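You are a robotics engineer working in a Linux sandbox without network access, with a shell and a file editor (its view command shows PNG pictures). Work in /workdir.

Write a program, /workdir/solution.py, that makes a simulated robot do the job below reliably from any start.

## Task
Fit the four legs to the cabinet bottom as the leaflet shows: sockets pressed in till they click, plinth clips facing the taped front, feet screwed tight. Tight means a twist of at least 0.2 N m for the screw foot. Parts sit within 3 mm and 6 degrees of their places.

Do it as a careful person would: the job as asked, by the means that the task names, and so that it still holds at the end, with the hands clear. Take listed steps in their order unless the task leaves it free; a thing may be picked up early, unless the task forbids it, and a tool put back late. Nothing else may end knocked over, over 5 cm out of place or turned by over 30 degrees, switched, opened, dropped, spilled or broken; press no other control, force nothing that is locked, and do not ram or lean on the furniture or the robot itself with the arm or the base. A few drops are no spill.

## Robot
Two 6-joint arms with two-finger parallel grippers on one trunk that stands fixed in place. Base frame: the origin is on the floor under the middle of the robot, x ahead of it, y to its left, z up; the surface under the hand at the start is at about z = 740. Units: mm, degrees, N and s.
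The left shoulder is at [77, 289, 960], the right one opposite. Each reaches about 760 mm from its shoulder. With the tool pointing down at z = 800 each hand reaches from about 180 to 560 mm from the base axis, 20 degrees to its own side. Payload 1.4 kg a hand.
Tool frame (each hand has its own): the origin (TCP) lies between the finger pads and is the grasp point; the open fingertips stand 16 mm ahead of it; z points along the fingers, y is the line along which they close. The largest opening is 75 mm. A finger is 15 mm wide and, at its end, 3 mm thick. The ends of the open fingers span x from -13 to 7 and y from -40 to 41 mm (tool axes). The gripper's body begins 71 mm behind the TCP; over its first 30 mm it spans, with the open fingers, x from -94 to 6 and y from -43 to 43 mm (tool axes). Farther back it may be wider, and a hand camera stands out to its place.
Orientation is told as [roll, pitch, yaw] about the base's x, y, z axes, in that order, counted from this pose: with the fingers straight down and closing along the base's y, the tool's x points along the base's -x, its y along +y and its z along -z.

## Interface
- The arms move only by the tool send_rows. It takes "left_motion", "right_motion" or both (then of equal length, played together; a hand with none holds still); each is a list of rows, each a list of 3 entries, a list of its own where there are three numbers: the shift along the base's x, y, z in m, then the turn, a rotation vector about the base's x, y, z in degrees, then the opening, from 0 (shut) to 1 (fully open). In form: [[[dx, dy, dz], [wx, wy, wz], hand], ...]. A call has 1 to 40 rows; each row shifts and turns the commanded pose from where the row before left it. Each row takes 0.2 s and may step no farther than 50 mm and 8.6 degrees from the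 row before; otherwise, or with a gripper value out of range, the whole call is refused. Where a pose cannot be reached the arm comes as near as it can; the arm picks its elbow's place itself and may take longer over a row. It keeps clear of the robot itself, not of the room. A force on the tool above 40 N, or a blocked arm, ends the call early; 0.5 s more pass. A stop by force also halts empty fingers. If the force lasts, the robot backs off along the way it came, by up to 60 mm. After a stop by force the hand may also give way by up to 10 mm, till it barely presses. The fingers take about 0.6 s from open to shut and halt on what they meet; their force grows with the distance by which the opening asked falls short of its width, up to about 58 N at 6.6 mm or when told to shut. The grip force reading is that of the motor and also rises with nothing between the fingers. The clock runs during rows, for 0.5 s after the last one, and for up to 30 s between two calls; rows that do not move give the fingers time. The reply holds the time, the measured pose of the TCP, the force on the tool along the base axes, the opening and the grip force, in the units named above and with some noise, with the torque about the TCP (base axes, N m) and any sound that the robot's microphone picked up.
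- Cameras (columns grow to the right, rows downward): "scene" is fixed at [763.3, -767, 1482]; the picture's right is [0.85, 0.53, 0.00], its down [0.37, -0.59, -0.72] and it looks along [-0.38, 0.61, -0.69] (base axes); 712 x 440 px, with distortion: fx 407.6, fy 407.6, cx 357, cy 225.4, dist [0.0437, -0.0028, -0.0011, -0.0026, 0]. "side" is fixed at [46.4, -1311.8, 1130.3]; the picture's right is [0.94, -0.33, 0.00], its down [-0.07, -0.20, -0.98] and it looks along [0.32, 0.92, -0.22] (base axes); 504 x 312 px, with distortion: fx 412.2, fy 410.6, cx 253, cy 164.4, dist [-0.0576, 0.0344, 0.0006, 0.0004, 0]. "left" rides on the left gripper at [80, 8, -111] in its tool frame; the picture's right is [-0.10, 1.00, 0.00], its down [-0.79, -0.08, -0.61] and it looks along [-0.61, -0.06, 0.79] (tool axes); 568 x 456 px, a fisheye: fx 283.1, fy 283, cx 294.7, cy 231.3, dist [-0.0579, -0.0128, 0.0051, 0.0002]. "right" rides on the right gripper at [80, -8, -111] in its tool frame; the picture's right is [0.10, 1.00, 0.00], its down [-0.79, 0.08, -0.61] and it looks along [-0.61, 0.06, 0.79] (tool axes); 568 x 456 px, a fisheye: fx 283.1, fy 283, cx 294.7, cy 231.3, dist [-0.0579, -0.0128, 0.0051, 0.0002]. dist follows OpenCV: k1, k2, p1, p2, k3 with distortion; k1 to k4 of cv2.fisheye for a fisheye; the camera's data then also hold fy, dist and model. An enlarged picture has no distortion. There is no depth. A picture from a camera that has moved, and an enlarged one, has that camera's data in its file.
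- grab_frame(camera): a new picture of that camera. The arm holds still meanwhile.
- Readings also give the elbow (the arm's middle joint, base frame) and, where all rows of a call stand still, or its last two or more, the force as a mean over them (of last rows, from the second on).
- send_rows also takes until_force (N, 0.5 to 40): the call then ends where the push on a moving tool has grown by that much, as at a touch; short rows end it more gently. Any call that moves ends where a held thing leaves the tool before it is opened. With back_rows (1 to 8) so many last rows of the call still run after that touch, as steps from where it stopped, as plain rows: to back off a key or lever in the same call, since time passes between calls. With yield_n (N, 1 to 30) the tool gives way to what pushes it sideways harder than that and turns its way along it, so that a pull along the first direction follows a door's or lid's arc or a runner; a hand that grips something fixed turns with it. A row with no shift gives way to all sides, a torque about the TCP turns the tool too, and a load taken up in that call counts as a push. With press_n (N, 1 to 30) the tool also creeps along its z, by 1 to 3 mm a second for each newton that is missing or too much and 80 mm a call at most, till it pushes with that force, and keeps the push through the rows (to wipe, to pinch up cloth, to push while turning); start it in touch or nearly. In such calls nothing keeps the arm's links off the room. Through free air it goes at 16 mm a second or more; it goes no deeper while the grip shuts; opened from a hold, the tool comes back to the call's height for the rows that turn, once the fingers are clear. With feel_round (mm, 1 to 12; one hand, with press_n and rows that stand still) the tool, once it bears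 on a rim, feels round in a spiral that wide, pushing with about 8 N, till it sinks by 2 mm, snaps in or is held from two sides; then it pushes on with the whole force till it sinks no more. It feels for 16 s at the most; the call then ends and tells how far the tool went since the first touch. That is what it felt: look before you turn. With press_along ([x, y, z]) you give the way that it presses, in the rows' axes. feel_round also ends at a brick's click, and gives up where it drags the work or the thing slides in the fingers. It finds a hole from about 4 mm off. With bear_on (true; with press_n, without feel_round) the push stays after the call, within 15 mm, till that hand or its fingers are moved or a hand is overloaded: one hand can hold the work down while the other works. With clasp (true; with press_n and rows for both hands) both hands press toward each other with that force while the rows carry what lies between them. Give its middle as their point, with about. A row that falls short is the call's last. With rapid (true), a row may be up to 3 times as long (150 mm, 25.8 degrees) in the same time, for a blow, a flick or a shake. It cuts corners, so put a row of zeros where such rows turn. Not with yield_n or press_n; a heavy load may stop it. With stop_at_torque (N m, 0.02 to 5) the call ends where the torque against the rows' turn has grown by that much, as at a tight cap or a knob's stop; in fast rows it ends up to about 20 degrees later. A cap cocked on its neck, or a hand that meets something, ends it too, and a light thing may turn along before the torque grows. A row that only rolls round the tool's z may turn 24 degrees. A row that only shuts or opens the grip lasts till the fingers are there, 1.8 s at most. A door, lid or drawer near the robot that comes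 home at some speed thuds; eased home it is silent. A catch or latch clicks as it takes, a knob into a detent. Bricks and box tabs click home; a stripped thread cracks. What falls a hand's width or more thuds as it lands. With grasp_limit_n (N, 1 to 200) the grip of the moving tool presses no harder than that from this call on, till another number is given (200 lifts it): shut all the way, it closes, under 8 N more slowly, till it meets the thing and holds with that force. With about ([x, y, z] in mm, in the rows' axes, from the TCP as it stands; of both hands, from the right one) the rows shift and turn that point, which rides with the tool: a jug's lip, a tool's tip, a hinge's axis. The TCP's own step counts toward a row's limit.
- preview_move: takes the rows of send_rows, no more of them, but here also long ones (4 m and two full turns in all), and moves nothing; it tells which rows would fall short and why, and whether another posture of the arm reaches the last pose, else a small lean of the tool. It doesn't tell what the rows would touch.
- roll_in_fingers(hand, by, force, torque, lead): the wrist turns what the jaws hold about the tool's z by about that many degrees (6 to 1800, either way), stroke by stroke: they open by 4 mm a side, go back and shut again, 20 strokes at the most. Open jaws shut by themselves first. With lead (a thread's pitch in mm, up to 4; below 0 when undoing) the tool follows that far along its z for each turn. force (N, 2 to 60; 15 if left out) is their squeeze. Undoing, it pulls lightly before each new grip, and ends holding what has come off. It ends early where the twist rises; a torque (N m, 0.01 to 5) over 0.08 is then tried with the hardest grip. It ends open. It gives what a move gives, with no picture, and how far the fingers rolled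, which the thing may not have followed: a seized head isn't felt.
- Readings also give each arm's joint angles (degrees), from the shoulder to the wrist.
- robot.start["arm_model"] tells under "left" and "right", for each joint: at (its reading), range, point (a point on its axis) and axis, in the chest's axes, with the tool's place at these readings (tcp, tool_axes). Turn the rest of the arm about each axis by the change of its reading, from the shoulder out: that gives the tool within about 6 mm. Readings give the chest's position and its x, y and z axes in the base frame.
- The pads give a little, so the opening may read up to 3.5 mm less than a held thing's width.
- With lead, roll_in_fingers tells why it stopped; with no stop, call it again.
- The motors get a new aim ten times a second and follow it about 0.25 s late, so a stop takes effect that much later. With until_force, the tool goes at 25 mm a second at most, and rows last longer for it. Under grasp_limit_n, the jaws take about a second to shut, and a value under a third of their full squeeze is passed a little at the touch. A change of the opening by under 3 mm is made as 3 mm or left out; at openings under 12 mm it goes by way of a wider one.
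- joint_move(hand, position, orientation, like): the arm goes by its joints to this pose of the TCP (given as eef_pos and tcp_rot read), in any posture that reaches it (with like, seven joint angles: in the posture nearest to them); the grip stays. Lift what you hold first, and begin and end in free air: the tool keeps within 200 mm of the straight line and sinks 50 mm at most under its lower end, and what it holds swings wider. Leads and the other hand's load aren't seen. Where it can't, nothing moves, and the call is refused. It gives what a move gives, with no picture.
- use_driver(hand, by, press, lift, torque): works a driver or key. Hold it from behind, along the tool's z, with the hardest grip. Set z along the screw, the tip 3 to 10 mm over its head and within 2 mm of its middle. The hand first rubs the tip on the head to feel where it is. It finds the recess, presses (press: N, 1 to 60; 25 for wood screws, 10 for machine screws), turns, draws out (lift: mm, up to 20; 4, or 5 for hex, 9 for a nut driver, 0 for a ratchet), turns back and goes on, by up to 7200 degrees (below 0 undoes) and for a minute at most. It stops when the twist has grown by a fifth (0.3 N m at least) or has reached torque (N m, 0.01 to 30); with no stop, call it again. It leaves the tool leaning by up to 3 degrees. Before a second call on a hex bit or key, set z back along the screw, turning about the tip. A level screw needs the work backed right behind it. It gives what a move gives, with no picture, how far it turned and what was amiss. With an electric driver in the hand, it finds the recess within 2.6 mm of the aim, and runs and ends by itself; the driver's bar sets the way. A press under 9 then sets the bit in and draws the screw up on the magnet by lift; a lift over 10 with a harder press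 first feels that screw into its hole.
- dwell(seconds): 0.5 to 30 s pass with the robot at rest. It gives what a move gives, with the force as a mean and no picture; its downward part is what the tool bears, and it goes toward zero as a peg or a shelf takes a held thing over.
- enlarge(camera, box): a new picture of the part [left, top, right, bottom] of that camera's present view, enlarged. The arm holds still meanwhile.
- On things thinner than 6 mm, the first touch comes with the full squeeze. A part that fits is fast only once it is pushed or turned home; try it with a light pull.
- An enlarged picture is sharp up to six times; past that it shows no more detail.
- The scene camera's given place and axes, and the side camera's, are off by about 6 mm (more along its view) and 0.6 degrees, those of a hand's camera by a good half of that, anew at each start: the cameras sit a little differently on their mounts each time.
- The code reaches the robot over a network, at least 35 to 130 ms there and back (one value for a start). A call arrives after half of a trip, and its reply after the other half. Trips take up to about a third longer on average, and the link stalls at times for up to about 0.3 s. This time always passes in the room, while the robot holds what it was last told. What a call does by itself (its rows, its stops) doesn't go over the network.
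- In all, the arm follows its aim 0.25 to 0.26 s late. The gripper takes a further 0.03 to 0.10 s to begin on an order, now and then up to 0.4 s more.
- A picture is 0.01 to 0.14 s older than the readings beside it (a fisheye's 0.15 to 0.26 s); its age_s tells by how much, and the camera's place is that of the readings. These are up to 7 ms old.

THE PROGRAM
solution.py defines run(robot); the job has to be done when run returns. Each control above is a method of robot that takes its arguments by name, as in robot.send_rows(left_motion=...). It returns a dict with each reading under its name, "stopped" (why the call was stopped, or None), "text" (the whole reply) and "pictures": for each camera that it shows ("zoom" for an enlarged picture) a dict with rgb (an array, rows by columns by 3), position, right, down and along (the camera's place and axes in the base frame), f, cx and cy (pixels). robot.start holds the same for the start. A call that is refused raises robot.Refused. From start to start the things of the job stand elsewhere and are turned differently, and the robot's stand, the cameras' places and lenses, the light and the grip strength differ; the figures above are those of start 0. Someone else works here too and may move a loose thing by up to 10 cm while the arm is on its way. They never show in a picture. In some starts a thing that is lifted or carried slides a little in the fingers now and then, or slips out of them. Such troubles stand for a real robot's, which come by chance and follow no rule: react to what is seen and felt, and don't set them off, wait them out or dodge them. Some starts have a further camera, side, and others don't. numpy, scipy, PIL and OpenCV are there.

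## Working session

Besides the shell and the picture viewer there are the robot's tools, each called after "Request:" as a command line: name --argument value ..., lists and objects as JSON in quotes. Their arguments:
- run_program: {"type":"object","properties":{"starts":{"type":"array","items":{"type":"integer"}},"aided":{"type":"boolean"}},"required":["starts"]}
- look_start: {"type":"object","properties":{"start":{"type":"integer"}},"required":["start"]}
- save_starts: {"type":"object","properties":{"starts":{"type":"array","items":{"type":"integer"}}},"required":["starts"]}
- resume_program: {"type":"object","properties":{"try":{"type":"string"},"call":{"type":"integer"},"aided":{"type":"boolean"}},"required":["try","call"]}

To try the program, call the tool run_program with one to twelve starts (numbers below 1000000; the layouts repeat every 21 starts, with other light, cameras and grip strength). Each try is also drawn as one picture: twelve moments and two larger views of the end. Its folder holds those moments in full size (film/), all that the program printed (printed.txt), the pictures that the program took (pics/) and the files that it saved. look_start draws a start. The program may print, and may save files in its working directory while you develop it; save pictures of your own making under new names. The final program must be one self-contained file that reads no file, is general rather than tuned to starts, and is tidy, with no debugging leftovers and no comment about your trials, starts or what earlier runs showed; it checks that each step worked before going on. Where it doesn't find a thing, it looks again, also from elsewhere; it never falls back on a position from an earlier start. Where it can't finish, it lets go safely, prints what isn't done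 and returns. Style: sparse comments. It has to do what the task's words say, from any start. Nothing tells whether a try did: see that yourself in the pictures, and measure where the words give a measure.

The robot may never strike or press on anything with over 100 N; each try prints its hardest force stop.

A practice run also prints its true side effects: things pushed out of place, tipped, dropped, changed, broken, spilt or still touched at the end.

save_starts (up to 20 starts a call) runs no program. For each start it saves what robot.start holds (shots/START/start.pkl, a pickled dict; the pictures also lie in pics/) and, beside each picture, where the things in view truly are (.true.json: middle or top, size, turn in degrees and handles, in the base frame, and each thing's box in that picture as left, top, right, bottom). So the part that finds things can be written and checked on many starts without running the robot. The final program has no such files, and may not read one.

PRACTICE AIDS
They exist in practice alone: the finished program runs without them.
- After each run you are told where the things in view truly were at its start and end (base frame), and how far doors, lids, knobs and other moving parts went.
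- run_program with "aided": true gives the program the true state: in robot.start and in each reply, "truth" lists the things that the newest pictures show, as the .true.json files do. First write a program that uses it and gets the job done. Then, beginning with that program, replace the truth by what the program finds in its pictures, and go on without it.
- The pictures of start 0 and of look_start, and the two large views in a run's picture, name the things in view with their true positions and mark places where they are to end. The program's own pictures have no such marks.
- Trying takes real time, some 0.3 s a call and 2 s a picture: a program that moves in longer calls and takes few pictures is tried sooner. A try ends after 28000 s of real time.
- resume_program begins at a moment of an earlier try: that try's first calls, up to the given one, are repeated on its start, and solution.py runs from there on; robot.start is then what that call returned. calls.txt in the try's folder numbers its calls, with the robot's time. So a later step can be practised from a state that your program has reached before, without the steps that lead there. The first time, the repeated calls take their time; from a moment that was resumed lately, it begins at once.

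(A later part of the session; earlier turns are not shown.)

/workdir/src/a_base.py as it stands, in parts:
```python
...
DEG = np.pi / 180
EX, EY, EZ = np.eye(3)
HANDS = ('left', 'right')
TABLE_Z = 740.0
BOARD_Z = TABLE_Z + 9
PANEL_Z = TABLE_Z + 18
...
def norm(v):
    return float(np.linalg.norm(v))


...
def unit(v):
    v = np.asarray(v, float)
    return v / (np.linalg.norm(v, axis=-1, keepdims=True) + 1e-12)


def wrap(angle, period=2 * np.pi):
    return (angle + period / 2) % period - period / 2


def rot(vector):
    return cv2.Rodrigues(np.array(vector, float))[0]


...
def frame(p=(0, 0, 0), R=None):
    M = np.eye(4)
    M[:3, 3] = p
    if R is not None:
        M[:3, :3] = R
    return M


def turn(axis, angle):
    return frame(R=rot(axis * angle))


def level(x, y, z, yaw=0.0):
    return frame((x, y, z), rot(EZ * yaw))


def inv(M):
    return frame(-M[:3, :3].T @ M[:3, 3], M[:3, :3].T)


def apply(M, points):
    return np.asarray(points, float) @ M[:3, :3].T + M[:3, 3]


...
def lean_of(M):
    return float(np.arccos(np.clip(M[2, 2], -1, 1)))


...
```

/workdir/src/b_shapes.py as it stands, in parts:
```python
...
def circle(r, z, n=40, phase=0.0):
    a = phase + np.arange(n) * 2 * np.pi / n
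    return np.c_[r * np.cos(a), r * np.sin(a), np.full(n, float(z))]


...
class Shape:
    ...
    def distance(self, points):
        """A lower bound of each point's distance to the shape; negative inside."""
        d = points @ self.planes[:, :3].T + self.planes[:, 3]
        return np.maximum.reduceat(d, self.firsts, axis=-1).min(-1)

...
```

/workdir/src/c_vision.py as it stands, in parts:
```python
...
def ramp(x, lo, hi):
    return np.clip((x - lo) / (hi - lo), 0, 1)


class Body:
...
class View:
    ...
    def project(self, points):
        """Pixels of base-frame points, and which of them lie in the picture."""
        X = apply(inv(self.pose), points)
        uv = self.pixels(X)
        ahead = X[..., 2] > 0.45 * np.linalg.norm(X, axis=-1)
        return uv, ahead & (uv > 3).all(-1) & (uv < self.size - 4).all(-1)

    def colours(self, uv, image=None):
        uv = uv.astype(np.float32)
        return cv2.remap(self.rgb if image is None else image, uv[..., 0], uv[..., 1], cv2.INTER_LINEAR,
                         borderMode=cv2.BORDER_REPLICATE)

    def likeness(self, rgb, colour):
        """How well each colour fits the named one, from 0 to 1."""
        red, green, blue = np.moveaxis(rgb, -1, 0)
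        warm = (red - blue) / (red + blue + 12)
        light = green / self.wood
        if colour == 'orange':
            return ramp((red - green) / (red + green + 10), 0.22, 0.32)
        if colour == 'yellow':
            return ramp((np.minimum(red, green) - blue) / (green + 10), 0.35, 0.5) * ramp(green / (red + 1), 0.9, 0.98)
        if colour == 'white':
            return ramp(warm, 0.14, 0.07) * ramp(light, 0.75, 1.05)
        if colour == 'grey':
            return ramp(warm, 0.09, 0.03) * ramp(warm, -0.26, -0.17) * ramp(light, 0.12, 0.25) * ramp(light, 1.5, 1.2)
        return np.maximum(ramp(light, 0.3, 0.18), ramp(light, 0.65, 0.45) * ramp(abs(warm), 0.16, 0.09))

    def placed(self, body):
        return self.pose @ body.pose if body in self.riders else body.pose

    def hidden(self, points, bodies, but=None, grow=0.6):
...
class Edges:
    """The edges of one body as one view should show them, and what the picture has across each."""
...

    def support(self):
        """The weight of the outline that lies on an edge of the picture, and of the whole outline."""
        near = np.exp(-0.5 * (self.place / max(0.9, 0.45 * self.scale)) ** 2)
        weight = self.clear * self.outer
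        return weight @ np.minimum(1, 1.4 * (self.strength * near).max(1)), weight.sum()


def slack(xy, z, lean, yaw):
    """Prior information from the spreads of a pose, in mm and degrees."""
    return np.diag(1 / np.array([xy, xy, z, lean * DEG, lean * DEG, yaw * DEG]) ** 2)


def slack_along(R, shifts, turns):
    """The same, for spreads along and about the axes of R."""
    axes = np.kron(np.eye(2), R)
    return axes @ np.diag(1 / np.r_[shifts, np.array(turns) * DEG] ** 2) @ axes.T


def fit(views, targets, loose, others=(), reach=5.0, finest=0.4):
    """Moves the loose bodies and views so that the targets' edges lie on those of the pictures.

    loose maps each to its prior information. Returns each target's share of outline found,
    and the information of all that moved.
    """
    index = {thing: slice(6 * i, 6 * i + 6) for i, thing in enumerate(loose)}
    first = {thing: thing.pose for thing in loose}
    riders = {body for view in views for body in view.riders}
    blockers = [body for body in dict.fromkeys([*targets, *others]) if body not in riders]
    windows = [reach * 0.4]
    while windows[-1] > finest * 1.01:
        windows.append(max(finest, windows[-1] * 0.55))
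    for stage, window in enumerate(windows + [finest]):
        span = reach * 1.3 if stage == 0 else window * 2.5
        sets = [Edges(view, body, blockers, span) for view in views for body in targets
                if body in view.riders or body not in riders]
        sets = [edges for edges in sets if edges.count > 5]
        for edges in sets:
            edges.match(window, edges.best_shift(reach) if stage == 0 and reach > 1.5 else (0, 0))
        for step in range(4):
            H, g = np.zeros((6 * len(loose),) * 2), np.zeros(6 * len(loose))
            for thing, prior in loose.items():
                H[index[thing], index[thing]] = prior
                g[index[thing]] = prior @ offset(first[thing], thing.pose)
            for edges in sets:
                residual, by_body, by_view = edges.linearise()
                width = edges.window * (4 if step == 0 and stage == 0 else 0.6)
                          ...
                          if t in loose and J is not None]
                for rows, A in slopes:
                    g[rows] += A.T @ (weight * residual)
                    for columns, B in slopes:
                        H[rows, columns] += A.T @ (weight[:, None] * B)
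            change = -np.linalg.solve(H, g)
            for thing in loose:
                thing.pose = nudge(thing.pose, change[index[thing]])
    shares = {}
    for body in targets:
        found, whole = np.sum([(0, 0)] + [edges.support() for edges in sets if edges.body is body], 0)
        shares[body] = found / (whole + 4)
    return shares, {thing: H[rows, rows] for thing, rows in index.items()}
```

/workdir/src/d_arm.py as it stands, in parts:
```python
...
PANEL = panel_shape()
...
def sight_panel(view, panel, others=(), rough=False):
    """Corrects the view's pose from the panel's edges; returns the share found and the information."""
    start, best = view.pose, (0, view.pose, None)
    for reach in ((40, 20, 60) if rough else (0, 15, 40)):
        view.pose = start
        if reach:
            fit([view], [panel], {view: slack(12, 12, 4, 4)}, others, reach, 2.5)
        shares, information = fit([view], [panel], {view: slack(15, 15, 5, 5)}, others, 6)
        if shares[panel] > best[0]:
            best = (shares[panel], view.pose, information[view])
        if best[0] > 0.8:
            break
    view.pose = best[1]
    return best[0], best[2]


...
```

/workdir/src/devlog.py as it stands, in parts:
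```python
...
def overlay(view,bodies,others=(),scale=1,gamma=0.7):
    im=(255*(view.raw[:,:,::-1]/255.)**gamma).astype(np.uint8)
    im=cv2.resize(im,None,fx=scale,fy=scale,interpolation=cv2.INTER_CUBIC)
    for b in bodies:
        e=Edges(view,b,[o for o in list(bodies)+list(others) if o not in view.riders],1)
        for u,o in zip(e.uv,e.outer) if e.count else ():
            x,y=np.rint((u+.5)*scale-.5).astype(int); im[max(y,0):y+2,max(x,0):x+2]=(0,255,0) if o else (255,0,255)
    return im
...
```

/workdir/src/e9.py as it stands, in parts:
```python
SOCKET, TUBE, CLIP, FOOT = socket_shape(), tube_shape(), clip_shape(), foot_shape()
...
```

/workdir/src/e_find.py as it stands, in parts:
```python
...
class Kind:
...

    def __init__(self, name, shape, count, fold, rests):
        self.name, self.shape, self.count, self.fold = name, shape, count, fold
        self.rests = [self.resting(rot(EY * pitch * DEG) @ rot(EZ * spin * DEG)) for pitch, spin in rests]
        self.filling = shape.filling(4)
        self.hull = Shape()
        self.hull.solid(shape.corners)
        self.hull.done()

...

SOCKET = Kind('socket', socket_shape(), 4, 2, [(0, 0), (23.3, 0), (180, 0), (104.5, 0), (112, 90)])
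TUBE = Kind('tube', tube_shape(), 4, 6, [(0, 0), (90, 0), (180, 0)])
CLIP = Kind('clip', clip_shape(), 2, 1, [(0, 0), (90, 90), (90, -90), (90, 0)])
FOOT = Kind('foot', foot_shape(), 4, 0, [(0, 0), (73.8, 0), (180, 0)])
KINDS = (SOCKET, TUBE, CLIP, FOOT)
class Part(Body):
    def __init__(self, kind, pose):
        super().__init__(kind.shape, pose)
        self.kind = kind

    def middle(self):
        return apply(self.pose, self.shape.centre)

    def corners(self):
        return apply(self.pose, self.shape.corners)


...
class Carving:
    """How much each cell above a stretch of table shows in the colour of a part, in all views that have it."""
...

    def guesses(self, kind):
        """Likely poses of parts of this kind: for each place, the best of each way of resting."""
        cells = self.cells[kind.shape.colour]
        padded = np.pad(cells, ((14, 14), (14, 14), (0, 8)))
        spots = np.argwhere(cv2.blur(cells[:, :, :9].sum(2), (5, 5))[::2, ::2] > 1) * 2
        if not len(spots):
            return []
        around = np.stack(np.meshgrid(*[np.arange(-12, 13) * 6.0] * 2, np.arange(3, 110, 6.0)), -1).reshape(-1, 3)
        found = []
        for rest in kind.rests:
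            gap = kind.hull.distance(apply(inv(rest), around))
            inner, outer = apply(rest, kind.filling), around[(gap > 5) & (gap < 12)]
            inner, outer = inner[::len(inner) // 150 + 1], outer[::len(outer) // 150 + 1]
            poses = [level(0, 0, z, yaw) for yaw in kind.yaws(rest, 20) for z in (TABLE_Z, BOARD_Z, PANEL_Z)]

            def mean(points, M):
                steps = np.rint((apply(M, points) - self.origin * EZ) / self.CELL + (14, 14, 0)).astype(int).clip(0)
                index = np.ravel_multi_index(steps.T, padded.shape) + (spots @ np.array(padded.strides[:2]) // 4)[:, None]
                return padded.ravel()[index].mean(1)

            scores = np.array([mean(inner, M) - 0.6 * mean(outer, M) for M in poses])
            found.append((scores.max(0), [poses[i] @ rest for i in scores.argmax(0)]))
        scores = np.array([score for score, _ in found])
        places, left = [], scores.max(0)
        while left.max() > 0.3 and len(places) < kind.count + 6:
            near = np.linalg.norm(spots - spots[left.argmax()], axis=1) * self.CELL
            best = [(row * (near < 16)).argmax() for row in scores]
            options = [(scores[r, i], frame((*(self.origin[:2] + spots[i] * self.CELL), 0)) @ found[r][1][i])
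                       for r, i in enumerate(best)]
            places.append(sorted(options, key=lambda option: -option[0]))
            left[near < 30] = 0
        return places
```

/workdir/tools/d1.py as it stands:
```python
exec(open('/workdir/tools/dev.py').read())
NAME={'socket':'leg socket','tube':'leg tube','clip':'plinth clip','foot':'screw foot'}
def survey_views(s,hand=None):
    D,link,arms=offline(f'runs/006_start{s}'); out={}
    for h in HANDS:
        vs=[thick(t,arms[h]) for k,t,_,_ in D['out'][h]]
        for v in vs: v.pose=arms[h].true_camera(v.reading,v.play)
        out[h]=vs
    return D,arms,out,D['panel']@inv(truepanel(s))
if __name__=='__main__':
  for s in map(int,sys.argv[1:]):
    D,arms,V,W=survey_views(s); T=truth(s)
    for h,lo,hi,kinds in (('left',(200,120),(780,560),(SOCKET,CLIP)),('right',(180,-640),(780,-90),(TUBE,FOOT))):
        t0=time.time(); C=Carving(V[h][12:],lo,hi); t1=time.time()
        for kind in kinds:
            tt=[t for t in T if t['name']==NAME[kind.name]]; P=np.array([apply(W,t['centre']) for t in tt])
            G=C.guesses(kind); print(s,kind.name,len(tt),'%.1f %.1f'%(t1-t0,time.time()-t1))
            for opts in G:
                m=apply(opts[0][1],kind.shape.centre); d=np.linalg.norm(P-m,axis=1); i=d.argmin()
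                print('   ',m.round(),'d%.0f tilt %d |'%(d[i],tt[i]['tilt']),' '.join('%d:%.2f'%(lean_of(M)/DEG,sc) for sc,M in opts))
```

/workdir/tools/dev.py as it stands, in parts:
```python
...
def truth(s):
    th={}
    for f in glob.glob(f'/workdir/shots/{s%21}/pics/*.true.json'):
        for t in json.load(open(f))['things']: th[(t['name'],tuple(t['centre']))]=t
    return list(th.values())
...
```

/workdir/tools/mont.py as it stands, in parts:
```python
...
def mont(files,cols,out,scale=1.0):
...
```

View /workdir/v/a.png

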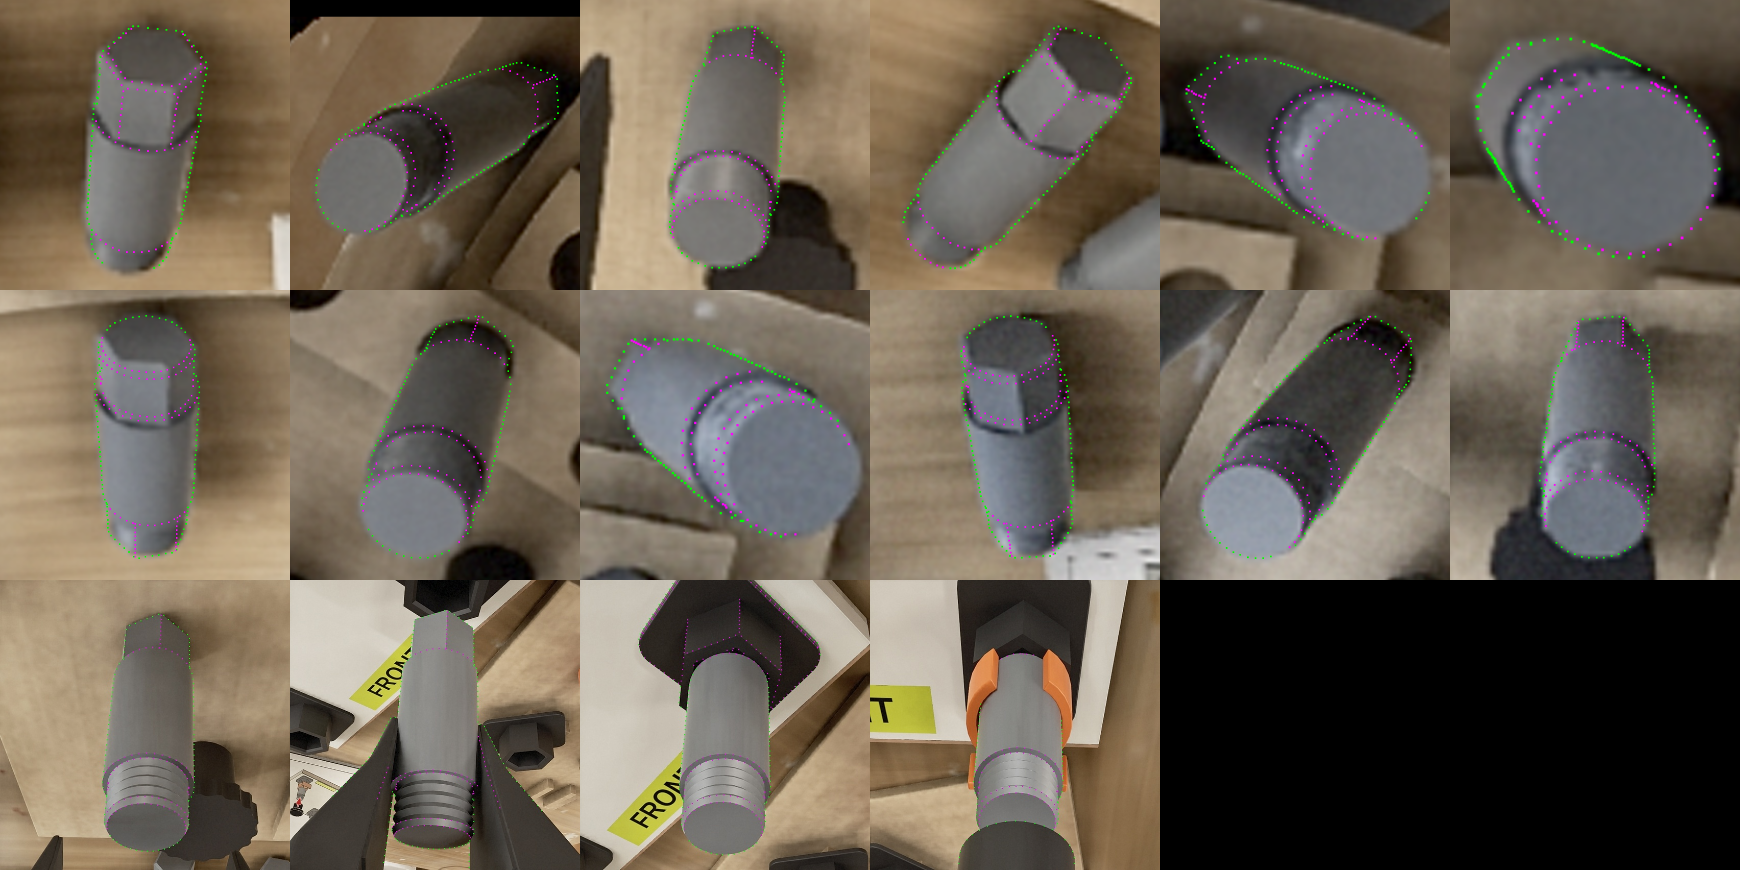

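```bash
cd /workdir && python3 - <<'EOF'
s=open('src/c_vision.py').read()
old=s[s.index("    def support(self):"):s.index("def slack(")]
new='''    def support(self):
        """The weight of the outline that lies on an edge of the picture, of the whole outline, and all edges' merit."""
        near = np.exp(-0.5 * (self.place / max(0.9, 0.45 * self.scale)) ** 2)
        found = np.minimum(1, np.where(self.outer, 1.4, 2.2) * (self.strength * near).max(1))
        weight = self.clear * self.outer
        return weight @ found, weight.sum(), self.clear @ (found - 0.15)


'''
s=s.replace(old,new)
old=s[s.index("def fit("):s.index("    windows = [reach")]
new='''def all_edges(views, targets, others, reach):
    riders = {body for view in views for body in view.riders}
    blockers = [body for body in dict.fromkeys([*targets, *others]) if body not in riders]
    sets = [Edges(view, body, blockers, reach) for view in views for body in targets
            if body in view.riders or body not in riders]
    return [edges for edges in sets if edges.count > 5]


def rate(views, body, others=()):
    """The share of the body's outline that the views show, and a merit to choose between poses by."""
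    found, whole, merit = np.sum([(0, 0, 0)] + [edges.support() for edges in all_edges(views, [body], others, 1)], 0)
    return found / (whole + 4), merit


def fit(views, targets, loose, others=(), reach=5.0, finest=0.4):
    """Moves the loose bodies and views so that the targets' edges lie on those of the pictures.

    loose maps each to its prior information. Returns the information of each after the fit.
    """
    index = {thing: slice(6 * i, 6 * i + 6) for i, thing in enumerate(loose)}
    first = {thing: thing.pose for thing in loose}
'''
s=s.replace(old,new)
old=s[s.index("        span = reach * 1.3 if"):s.index("        for edges in sets:\n            edges.match")]
s=s.replace(old,"        sets = all_edges(views, targets, others, reach * 1.3 if stage == 0 else window * 2.5)\n")
old=s[s.index("    shares = {}"):]
s=s.replace(old,"    return {thing: H[rows, rows] for thing, rows in index.items()}\n\n\n")
open('src/c_vision.py','w').write(s)
s=open('src/d_arm.py').read()
s=s.replace('''        shares, information = fit([view], [panel], {view: slack(15, 15, 5, 5)}, others, 6)
        if shares[panel] > best[0]:
            best = (shares[panel], view.pose, information[view])
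''','''        information = fit([view], [panel], {view: slack(15, 15, 5, 5)}, others, 6)
        share = rate([view], panel, others)[0]
        if share > best[0]:
            best = (share, view.pose, information[view])
''')
open('src/d_arm.py','w').write(s)
s=open('src/e_find.py').read()
s=s.replace("left[near < 30] = 0","left[near < 40] = 0").replace("kind.count + 6","kind.count + 4")
s+='''

def look_alikes(kind, pose):
    """Poses that a rough sighting can't tell from this one."""
    if kind is TUBE:
        ends = [np.eye(4), frame((0, 0, 96), rot(EX * np.pi))]
        return [pose @ end @ turn(EZ, spin * DEG) for end in ends for spin in (0, 20, 40)]
    if kind is SOCKET and abs(pose[2, 2]) > 0.5:
        return [pose @ turn(EZ, spin * DEG) for spin in (0, 60, 120)]
    return [pose]


def nearest_views(views, point, count=3):
    marks = point + np.r_[circle(30, 0, 4), [(0, 0, 0), (0, 0, 25)]]

    def worth(view):
        seen, away = view.project(marks)[1] & ~view.hidden(marks, ()), view.pose[:3, 3] - point
        return seen.mean() ** 2 * (0.5 + unit(away)[2]) / norm(away)

    return sorted(views, key=worth)[-count:]


def best_fit(views, kind, poses, others, reach):
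    """Fits a part from each of these poses; returns the best as (share, merit, part)."""
    kept, results = [view.pose for view in views], []
    for pose in poses:
        part = Part(kind, pose)
        if reach > 4:
            fit(views, [part], {part: slack(reach, 6, 5, 25)}, others, reach, 2)
        loose = {view: slack(1, 1, 0.15, 0.15) for view in views}
        fit(views, [part], {part: slack_along(part.pose[:3, :3], (4, 4, 4), (5, 5, 12)), **loose}, others, 3, 0.6)
        results.append((*rate(views, part, others), part))
        for view, old in zip(views, kept):
            view.pose = old
    return max(results, key=lambda result: result[1])


def overlap(a, b):
    return (b.kind.hull.distance(apply(inv(b.pose) @ a.pose, a.kind.filling)) < 0).mean() > 0.15


def find_parts(views, low, high, wanted, known):
    """New parts on a stretch of table; wanted tells how many of each kind at most."""
    carving = Carving(views, low, high)
    sightings = []
    for kind in (kind for kind in wanted if wanted[kind] > 0):
        for options in carving.guesses(kind):
            poses = [pose for score, pose in options if score > options[0][0] - 0.2]
            rough = Part(kind, poses[0])
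            if not any(norm(rough.middle() - part.middle()) < 25 for part in known if isinstance(part, Part)):
                near = nearest_views(views, rough.middle())
                share, _, part = best_fit(near, kind, poses, known, 10)
                if share > 0.3:
                    sightings.append((share, part, near))
    found = []
    for _, part, near in sorted(sightings, key=lambda sighting: -sighting[0]):
        kind, others = part.kind, known + found
        if sum(other.kind is kind for other in found) < wanted[kind]:
            share, _, part = best_fit(near, kind, look_alikes(kind, part.pose), others, 3)
            lowest = part.corners()[:, 2].min()
            if share > 0.5 and TABLE_Z - 8 < lowest < PANEL_Z + 14 and not any(
                    overlap(part, other) for other in others if isinstance(other, Part)):
                part.share = share
                found.append(part)
    return found


'''
open('src/e_find.py','w').write(s)
EOF
cat > tools/d2.py <<'EOF'
exec(open('/workdir/tools/d1.py').read().split("if __name__")[0])
for s in map(int,sys.argv[1:]):
    D,arms,V,W=survey_views(s); T=truth(s); found=[]; t0=time.time(); pan=Body(PANEL,D['panel']); ims=[]
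    for h,lo,hi in (('left',(200,120),(780,560)),('right',(180,-640),(780,-90))):
        want={k:k.count-sum(p.kind is k for p in found) for k in KINDS}
        new=find_parts(V[h][12:],lo,hi,want,found+[pan]); found+=new
        ims+=[overlay(nearest_views(V[h][12:],p.middle())[-1],[p],scale=3,crop=125) for p in new]
    line='%d %.0fs:'%(s,time.time()-t0)
    for kind in KINDS:
        tt=[t for t in T if t['name']==NAME[kind.name]]; P=np.array([apply(W,t['centre']) for t in tt]); line+=' | '+kind.name
        for p in found:
            if p.kind is kind:
                d=np.linalg.norm(P-p.middle(),axis=1); i=d.argmin(); line+=' %.2f/%.0f'%(p.share,d[i])
                if abs(lean_of(p.pose)/DEG-tt[i]['tilt'])>4: line+='(%d vs %d)'%(lean_of(p.pose)/DEG,tt[i]['tilt'])
    print(line,len(found)); pickle.dump([(p.kind.name,p.pose) for p in found],open(f'runs/006_start{s}/parts.pkl','wb')); mont(ims,14,f'v/found{s}.png')
EOF
(OMP_NUM_THREADS=1 python3 tools/d2.py 0 1 4 5 7 8 > v/o1.txt &  OMP_NUM_THREADS=1 python3 tools/d2.py 11 13 14 17 18 19 > v/o2.txt; wait); cat v/o1.txt v/o2.txt
```

```text
0 20s: | socket 0.95/2 0.95/2 0.91/1 0.90/2 | tube 0.83/2 0.71/1 0.70/3 0.67/1 | clip 0.78/2 0.74/1 | foot 0.90/3 0.89/2 0.89/2 0.87/2 14
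1 21s: | socket 0.88/3 0.83/3 0.80/2 0.78/4 | tube 0.68/3 0.63/2 0.60/2 0.59/3 | clip 0.64/3 | foot 0.93/3 0.92/2 0.83/4 0.80/2 13
4 18s: | socket 0.90/2 0.90/1 0.73/2 0.69/2 | tube 0.71/4 0.66/2 0.62/3 0.61/3 | clip 0.75/3 0.72/3 | foot 0.88/5 0.80/4 0.80/5 0.75/4 14
5 17s: | socket 0.98/3 0.96/4 0.94/4 0.93/4 | tube 0.84/1 0.70/2 0.69/2 0.69/2 | clip 0.75/2 | foot 0.90/1 0.90/2 0.91/3 0.88/2 13
7 18s: | socket 0.94/3 0.89/3 0.85/2 0.82/3 | tube 0.85/3 0.72/3 0.71/3 0.70/2 | clip 0.77/3 0.69/3 | foot 0.90/5 0.83/4 0.79/3 0.75/3 14
8 18s: | socket 0.97/3 0.96/2 0.93/3 0.88/1 | tube 0.76/3 0.78/2 0.69/1 0.62/1 | clip 0.71/3 | foot 0.93/2 0.88/1 0.84/1 0.84/1 13
11 18s: | socket 0.96/3 0.93/2 0.92/2 0.83/2 | tube 0.76/3 0.69/2 0.68/3 0.65/2 | clip 0.76/1 0.72/2 | foot 0.90/3 0.83/2 0.82/3 0.78/4 14
13 19s: | socket 0.93/3 0.88/3 0.84/2 0.80/2 | tube 0.83/1 0.71/1 0.76/1 0.64/1 | clip 0.70/1 0.52/3(85 vs 0) | foot 0.91/2 0.82/2 0.74/2 0.60/2 14
14 20s: | socket 0.95/3 0.91/3 0.82/3 0.81/3 | tube 0.82/2 0.67/3 0.62/1 0.62/2 | clip 0.74/2 0.71/4 | foot 0.89/2 0.85/3 0.80/3 0.77/3 14
17 18s: | socket 0.87/1 0.74/2 0.56/3 0.55/7(28 vs 23) | tube 0.71/2 0.66/2 0.62/0 0.61/1 | clip 0.65/2 0.61/3 | foot 0.94/2 0.91/3 0.87/1 0.76/2 14
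18 17s: | socket 0.89/1 0.86/2 0.84/2 0.78/1 | tube 0.57/2 0.53/3 0.50/2 | clip 0.68/1 0.63/3 | foot 0.88/4 0.83/4 0.81/4 0.66/3 13
19 17s: | socket 0.94/2 0.89/1 0.89/1 0.88/1 | tube 0.76/2 0.65/2 0.62/1 0.66/1 | clip 0.82/1 0.74/2 | foot 0.94/2 0.88/2 0.86/2 0.80/2 14
```

```bash
cd /workdir && cat > tools/v1.py <<'EOF'
exec(open('/workdir/tools/d1.py').read().split("if __name__")[0])
ims=[]
for s,h,idx in ((18,'right',(12,13,14)),(17,'left',(12,14,15))):
    D,arms,V,W=survey_views(s); parts=[Part([k for k in KINDS if k.name==n][0],M) for n,M in pickle.load(open(f'runs/006_start{s}/parts.pkl','rb'))]
    for i in idx: ims.append(overlay(V[h][i],parts,scale=1.6,gamma=.8)[:500,170:770]); print(V[h][i].wood,arms[h].gain)
mont(ims,3,'v/a.png')
EOF
python3 tools/v1.py
```

```text
135.54046630859375 [0.95 1.   1.07]
155.93032836914062 [0.95 1.   1.07]
178.01507568359375 [0.95 1.   1.07]
145.15037536621094 [0.98 1.   1.05]
141.62655639648438 [0.98 1.   1.05]
121.79630279541016 [0.98 1.   1.05]
```

View /workdir/v/a.png

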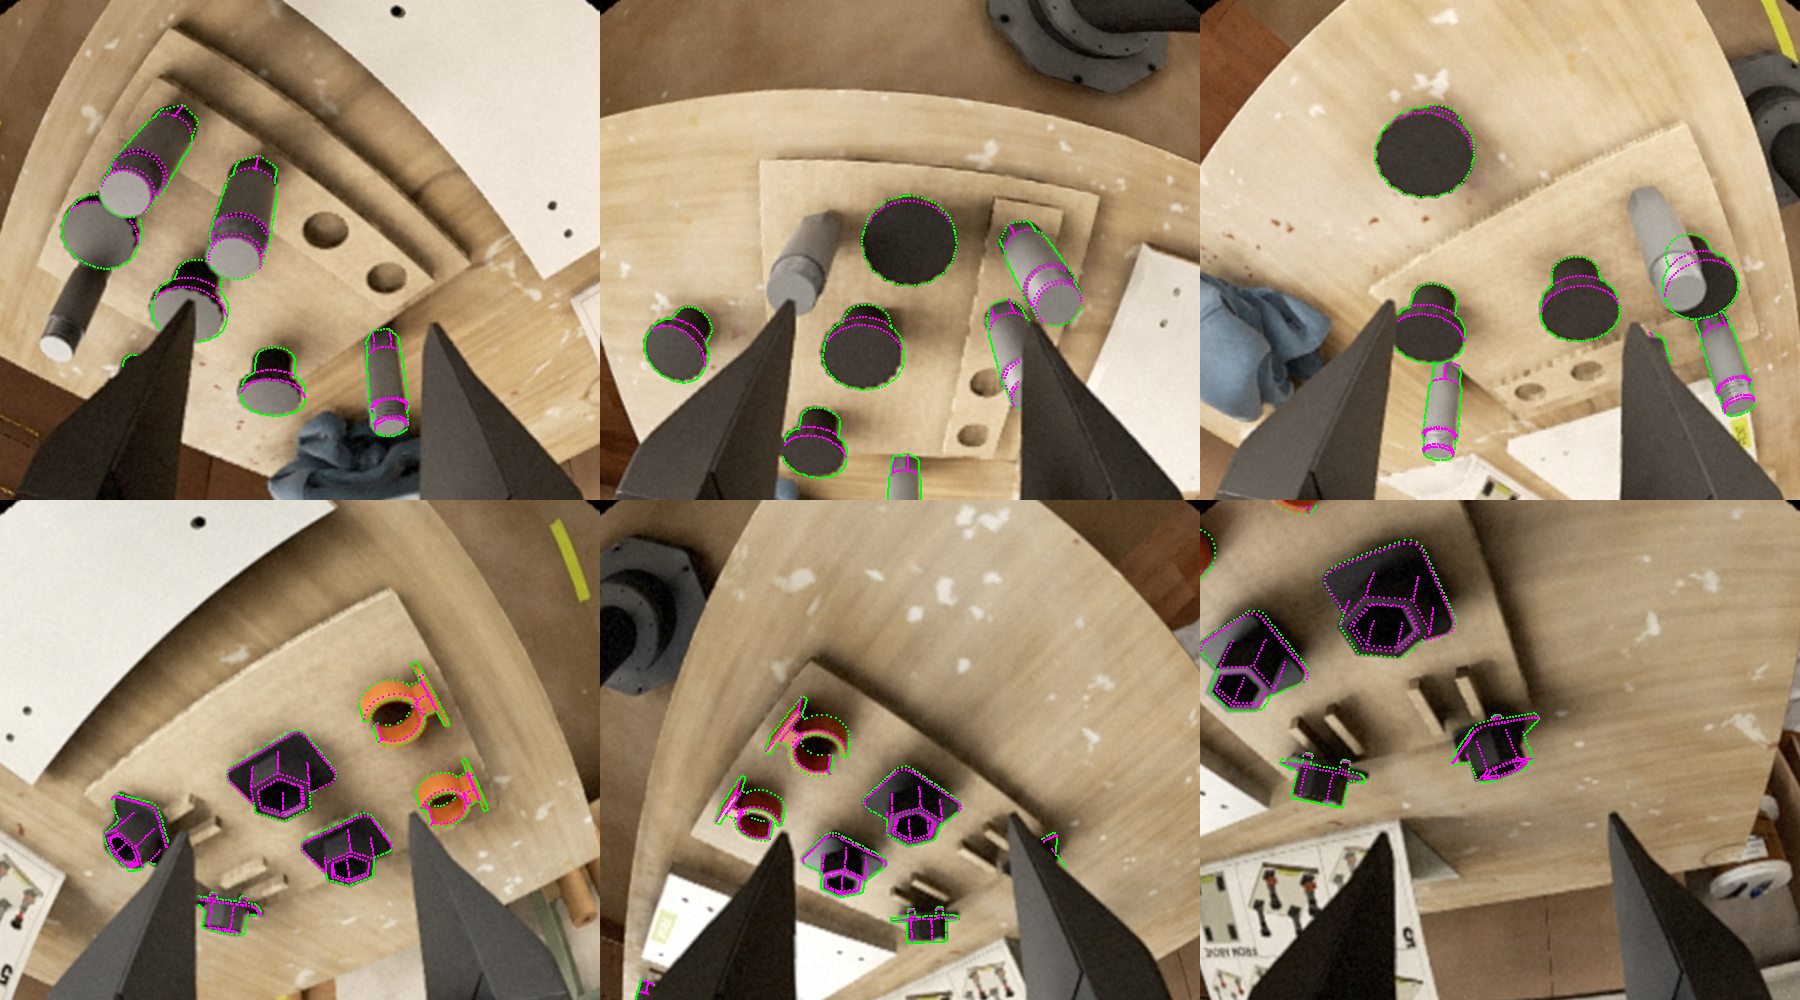

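```bash
cd /workdir && cat > tools/c1.py <<'EOF'
exec(open('/workdir/tools/d1.py').read().split("if __name__")[0])
S={k:[] for k in ('grey','black','orange','wood','white')}
for s in (0,1,4,5,7,8,11,13,14,17,18,19):
    D,arms,V,W=survey_views(s); parts=[Part([k for k in KINDS if k.name==n][0],M) for n,M in pickle.load(open(f'runs/006_start{s}/parts.pkl','rb'))]
    for h in HANDS:
        for v in V[h][8:]:
            red,green,blue=v.rgb[::4,::4].transpose(2,0,1); w=(red>1.2*blue+4)&(red<1.6*green)&(red>green)
            ww=np.median(((red-blue)/(red+blue+12))[w&(green>.6*v.wood)])
            def add(k,P,but):
                uv,seen=v.project(P); seen&=~v.hidden(P,parts,but,3); seen&=np.linalg.norm(P-v.pose[:3,3],axis=1)<380
                if seen.sum()>3:
                    c=v.colours(uv[seen][None])[0]; S[k].append(np.c_[c,np.full(len(c),v.wood),np.full(len(c),ww)])
            for p in parts:
                f=p.kind.filling; f=f[p.shape.distance(f)<(-1.2 if p.kind in (SOCKET,CLIP) else -3)]
                if p.kind is TUBE: f=f[f[:,2]>15]
                add(p.shape.colour,apply(p.pose,f[::len(f)//60+1]),p)
                r=circle(48,749,30)+p.middle()*(1,1,0); add('wood',r[np.abs(apply(inv(D['panel']),r)[:,:2]).max(1)>165],None)
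            add('white',apply(D['panel'],np.c_[np.random.uniform(-110,110,(60,2))*(1,.6),np.zeros(60)]),None)
im=np.full((2*330,3*520,3),255,np.uint8)
for i,(k,L) in enumerate(S.items()):
    A=np.vstack(L); r,g,b,wood,ww=A.T; warm=(r-b)/(r+b+12); x=warm/ww; y=g/wood
    if k=='orange': x=(r-g)/(r+g+10)*3
    H=np.histogram2d(y,x,bins=(160,250),range=((0,2),(-1.25,2.5)))[0]; H=(255-255*(H/np.percentile(H[H>0],99)).clip(0,1)**.5).astype(np.uint8)
    t=cv2.cvtColor(cv2.resize(H[::-1],(500,320)),cv2.COLOR_GRAY2BGR)
    for xv in (-1,-.5,0,.5,1,1.5,2): cv2.line(t,(int((xv+1.25)/3.75*500),0),(int((xv+1.25)/3.75*500),320),(0,0,255) if xv==0 else (255,200,200),1)
    for yv in (.25,.5,1,1.5): cv2.line(t,(0,int(320-yv*160)),(500,int(320-yv*160)),(255,200,200),1)
    cv2.putText(t,k,(5,20),0,.7,(0,0,0)); im[i//3*330:i//3*330+320,i%3*520:i%3*520+500]=t
    print(k,len(A),np.percentile(ww,[0,10,50,90,100]))
cv2.imwrite('v/a.png',im)
EOF
python3 tools/c1.py
```

```text
grey 10389 [0.14 0.16 0.19 0.22 0.24]
black 16711 [0.14 0.16 0.19 0.22 0.25]
orange 3208 [0.17 0.18 0.21 0.25 0.25]
wood 11889 [0.14 0.17 0.19 0.22 0.25]
white 4417 [0.16 0.18 0.2  0.23 0.25]
```

View /workdir/v/a.png

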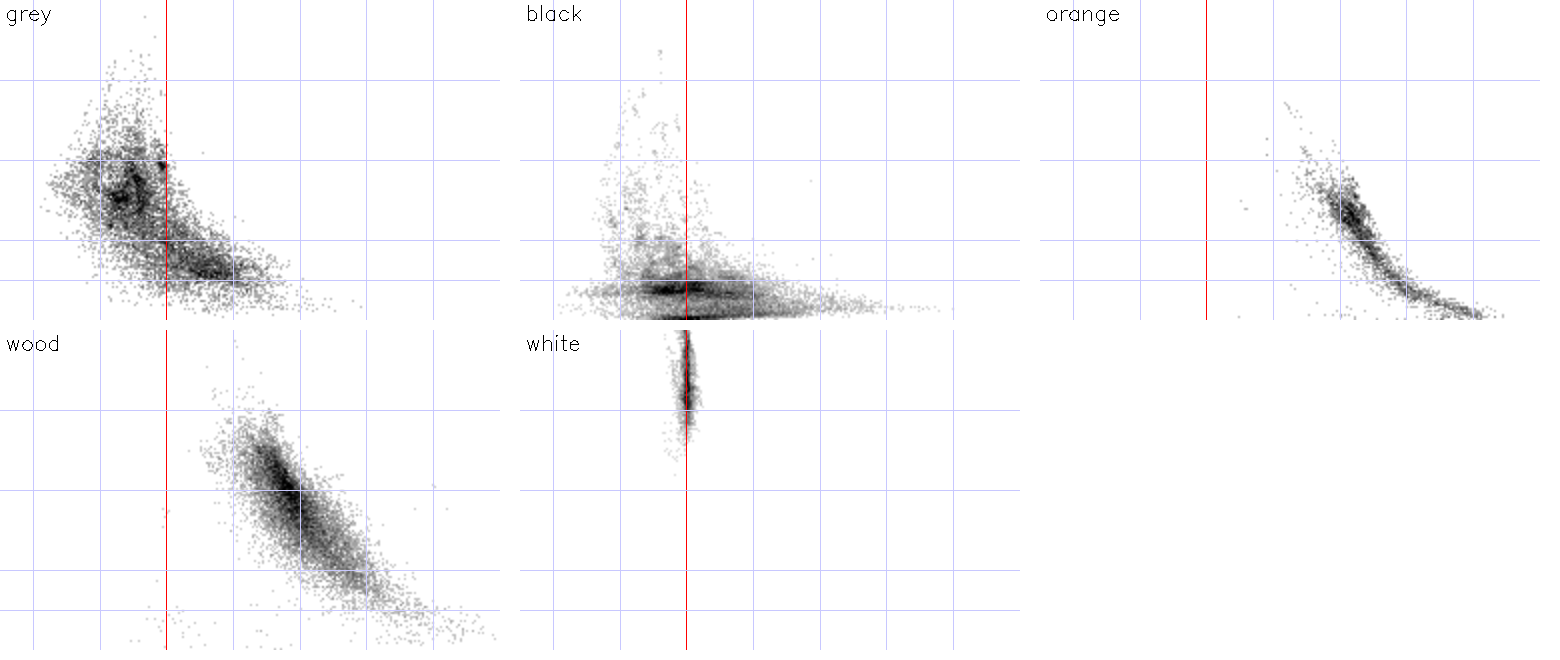

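```bash
cd /workdir && python3 - <<'EOF'
s=open('src/c_vision.py').read()
s=s.replace("0.22, 0.32)\n","0.19, 0.28)\n")
old=s[s.index("        if colour == 'grey':"):s.index("    def placed(")]
s=s.replace(old,'''        plain = ramp(warm + 0.17 * light, 0.27, 0.19) * ramp(warm, -0.26, -0.17)
        if colour == 'grey':
            return plain * ramp(light, 0.08, 0.2) * ramp(light, 1.5, 1.2)
        return np.maximum(ramp(light, 0.3, 0.18), plain * ramp(light, 0.65, 0.42))

''')
open('src/c_vision.py','w').write(s)
s=open('src/e_find.py').read()
old=s[s.index("    def guesses(self, kind):"):s.index("def look_alikes")]
s=s.replace(old,'''    def guesses(self, kind):
        """Places where a part of this kind may lie, as (score, poses to try there)."""
        cells = self.cells[kind.shape.colour]
        padded = np.pad(cells, ((14, 14), (14, 14), (0, 8)))
        spots = np.argwhere(cv2.blur(cells[:, :, :9].sum(2), (5, 5))[::2, ::2] > 1) * 2
        around = np.stack(np.meshgrid(*[np.arange(-12, 13) * 6.0] * 2, np.arange(3, 110, 6.0)), -1).reshape(-1, 3)
        heights = (TABLE_Z, BOARD_Z, PANEL_Z)

        def mean(points, M):
            steps = np.rint((apply(M, points) - self.origin * EZ) / self.CELL + (14, 14, 0)).astype(int).clip(0)
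            index = np.ravel_multi_index(steps.T, padded.shape) + (spots @ np.array(padded.strides[:2]) // 4)[:, None]
            return padded.ravel()[index].mean(1)

        tables = []
        for rest in kind.rests:
            gap = kind.hull.distance(apply(inv(rest), around))
            inner, outer = apply(rest, kind.filling), around[(gap > 5) & (gap < 12)]
            inner, outer = inner[::len(inner) // 150 + 1], outer[::len(outer) // 150 + 1]
            tables.append(np.array([[mean(inner, M) - 0.6 * mean(outer, M) for M in (level(0, 0, z, yaw) for z in heights)]
                                    for yaw in kind.yaws(rest, 20)]))
        places, left = [], np.max([table.max((0, 1)) for table in tables], 0)
        while len(left) and left.max() > 0.3 and len(places) < kind.count + 6:
            near, options = np.linalg.norm(spots - spots[left.argmax()], axis=1) * self.CELL, []
            for rest, table in zip(kind.rests, tables):
                table, yaws = table * (near < 16), np.array(kind.yaws(rest, 20))
                for rank in range(4):
                    i, j, k = np.unravel_index(table.argmax(), table.shape)
                    if table[i, j, k] > left.max() - 0.15:
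                        pose = level(*(self.origin[:2] + spots[k] * self.CELL), heights[j], yaws[i]) @ rest
                        options.append((table[i, j, k] + 0.1 * (rest is kind.rests[0]) - 0.03 * rank, pose))
                    table[abs(wrap(yaws - yaws[i])) < 50 * DEG] = 0
            places.append((left.max(), [pose for _, pose in sorted(options, key=lambda option: -option[0])]))
            left[near < 35] = 0
        return places


''')
old=s[s.index("def best_fit"):]
s=s.replace(old,'''def best_fit(views, kind, poses, others, reach, enough=1.0):
    """Fits a part from each of these poses in turn, till one shows well enough; returns the best as (share, part)."""
    kept, results = [view.pose for view in views], []
    for pose in poses:
        part = Part(kind, pose)
        if reach > 4:
            fit(views, [part], {part: slack(reach, 6, 5, 25)}, others, reach, 2)
        loose = {view: slack(1, 1, 0.15, 0.15) for view in views if len(views) > 1}
        fit(views, [part], {part: slack_along(part.pose[:3, :3], (4, 4, 4), (5, 5, 12)), **loose}, others, 3, 0.6)
        results.append((*rate(views, part, others), part))
        for view, old in zip(views, kept):
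            view.pose = old
        if results[-1][0] > enough:
            break
    share, _, part = max(results, key=lambda result: result[1])
    return share, part


def overlap(a, b):
    return (b.kind.hull.distance(apply(inv(b.pose) @ a.pose, a.kind.filling)) < 0).mean() > 0.15


def find_parts(views, low, high, wanted, known, others):
    """Parts on a stretch of table beside the known ones; wanted tells how many of each kind at most."""
    carving, found = Carving(views, low, high), []
    places = sorted([(score, kind, poses) for kind in wanted if wanted[kind] > 0 for score, poses in carving.guesses(kind)],
                    key=lambda place: -place[0])

    def lacking(kind):
        return sum(part.kind is kind for part in found) < wanted[kind]

    def take(part, near):
        share, part = best_fit(near, part.kind, look_alikes(part.kind, part.pose), others + known + found, 3)
        if (lacking(part.kind) and share > 0.5 and TABLE_Z - 8 < part.corners()[:, 2].min() < PANEL_Z + 14
                and not any(overlap(part, other) for other in known + found)):
            part.share = share
            found.append(part)

    for tries in (slice(0, 2), slice(0, 12)):
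        doubtful = []
        for score, kind, poses in places:
            middle = Part(kind, poses[0]).middle()
            if lacking(kind) and not any(norm(middle - part.middle()) < 32 for part in known + found):
                near = nearest_views(views, middle)
                share, part = best_fit(near, kind, poses[tries if score > 0.5 else slice(1)], others + known + found, 10, kind.sure)
                if share > kind.sure:
                    take(part, near)
                elif share > 0.4:
                    doubtful.append((share, part, near))
    for _, part, near in sorted(doubtful, key=lambda sighting: -sighting[0]):
        take(part, near)
    return found


''')
s=s.replace("def __init__(self, name, shape, count, fold, rests):\n        self.name, self.shape, self.count, self.fold = name, shape, count, fold","def __init__(self, name, shape, count, fold, sure, rests):\n        self.name, self.shape, self.count, self.fold, self.sure = name, shape, count, fold, sure")
s=s.replace("4, 2, [(","4, 2, 0.78, [(").replace("4, 6, [(","4, 6, 0.6, [(").replace("2, 1, [(","2, 1, 0.66, [(").replace("4, 0, [(","4, 0, 0.7, [(")
open('src/e_find.py','w').write(s)
s=open('tools/d2.py').read()
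s=s.replace("want,found+[pan])","want,found,[pan])")
open('tools/d2.py','w').write(s)
EOF
cat > tools/d2.sh <<'EOF'
export OMP_NUM_THREADS=1 OPENBLAS_NUM_THREADS=1
python3 tools/d2.py 0 1 4 5 7 8 > v/o1.txt &  python3 tools/d2.py 11 13 14 17 18 19 > v/o2.txt; wait; cat v/o1.txt v/o2.txt
EOF
bash tools/d2.sh
```

```text
0 6s: | socket 0.90/2 0.92/1 0.95/2 0.95/2 | tube 0.76/1 0.86/3 0.79/1 0.87/2 | clip 0.79/2 0.75/1 | foot 0.90/2 0.86/2 0.95/2 0.90/3 14
1 8s: | socket 0.83/3 0.89/3 0.79/2 0.78/4 | tube 0.64/2 0.75/2 0.79/2 0.89/3 | clip 0.66/2 0.65/3 | foot 0.95/3 0.92/2 0.79/2 0.84/4 14
4 15s: | socket 0.90/2 0.90/1 0.73/2 0.69/2 | tube 0.70/3 0.82/4 0.72/2 0.70/3 | clip 0.76/3 0.77/3 | foot 0.75/4 0.81/4 0.88/5 0.79/5 14
5 6s: | socket 0.98/3 0.96/4 0.94/4 0.93/4 | tube 0.86/1 0.72/2 0.74/2 0.78/2 | clip 0.76/2 0.74/3 | foot 0.89/2 0.90/2 0.88/1 0.91/3 14
7 6s: | socket 0.81/3 0.93/3 0.85/2 0.89/3 | tube 0.70/3 0.77/2 0.72/2 0.85/3 | clip 0.74/3 0.78/3 | foot 0.83/4 0.86/3 0.90/5 0.75/3 14
8 7s: | socket 0.96/2 0.93/3 0.97/3 0.88/1 | tube 0.69/1 0.77/1 0.82/2 0.81/3 | clip 0.73/2 0.76/1 | foot 0.83/1 0.83/1 0.93/3 0.89/1 14
11 7s: | socket 0.93/2 0.92/2 0.96/3 0.80/2 | tube 0.72/2 0.85/2 0.81/3 0.73/2 | clip 0.72/3 0.79/1 | foot 0.83/2 0.82/3 0.90/3 0.83/2 14
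13 10s: | socket 0.80/2 0.88/3 0.84/2 0.93/3 | tube 0.78/1 0.78/1 0.72/2 0.85/1 | clip 0.79/1 0.71/1 | foot 0.73/2 0.82/2 0.90/2 0.61/2 14
14 7s: | socket 0.91/3 0.81/3 0.96/3 0.82/3 | tube 0.78/2 0.69/1 0.81/3 0.85/1 | clip 0.75/2 0.71/3 | foot 0.75/2 0.89/2 0.80/3 0.90/3 14
17 18s: | socket 0.87/1 0.73/2 0.73/2 0.75/1 | tube 0.76/1 0.80/2 0.76/1 0.78/2 | clip 0.70/2 0.76/3 | foot 0.88/1 0.94/2 0.76/2 0.91/3 14
18 6s: | socket 0.78/1 0.85/2 0.90/1 0.89/2 | tube 0.77/3 0.66/2 0.71/3 0.68/2 | clip 0.72/2 0.68/3 | foot 0.88/5 0.94/4 0.88/4 0.80/3 14
19 6s: | socket 0.89/1 0.88/1 0.94/2 0.89/1 | tube 0.81/2 0.64/1 0.70/1 0.75/1 | clip 0.83/1 0.74/2 | foot 0.85/2 0.88/1 0.90/1 0.79/2 14
```

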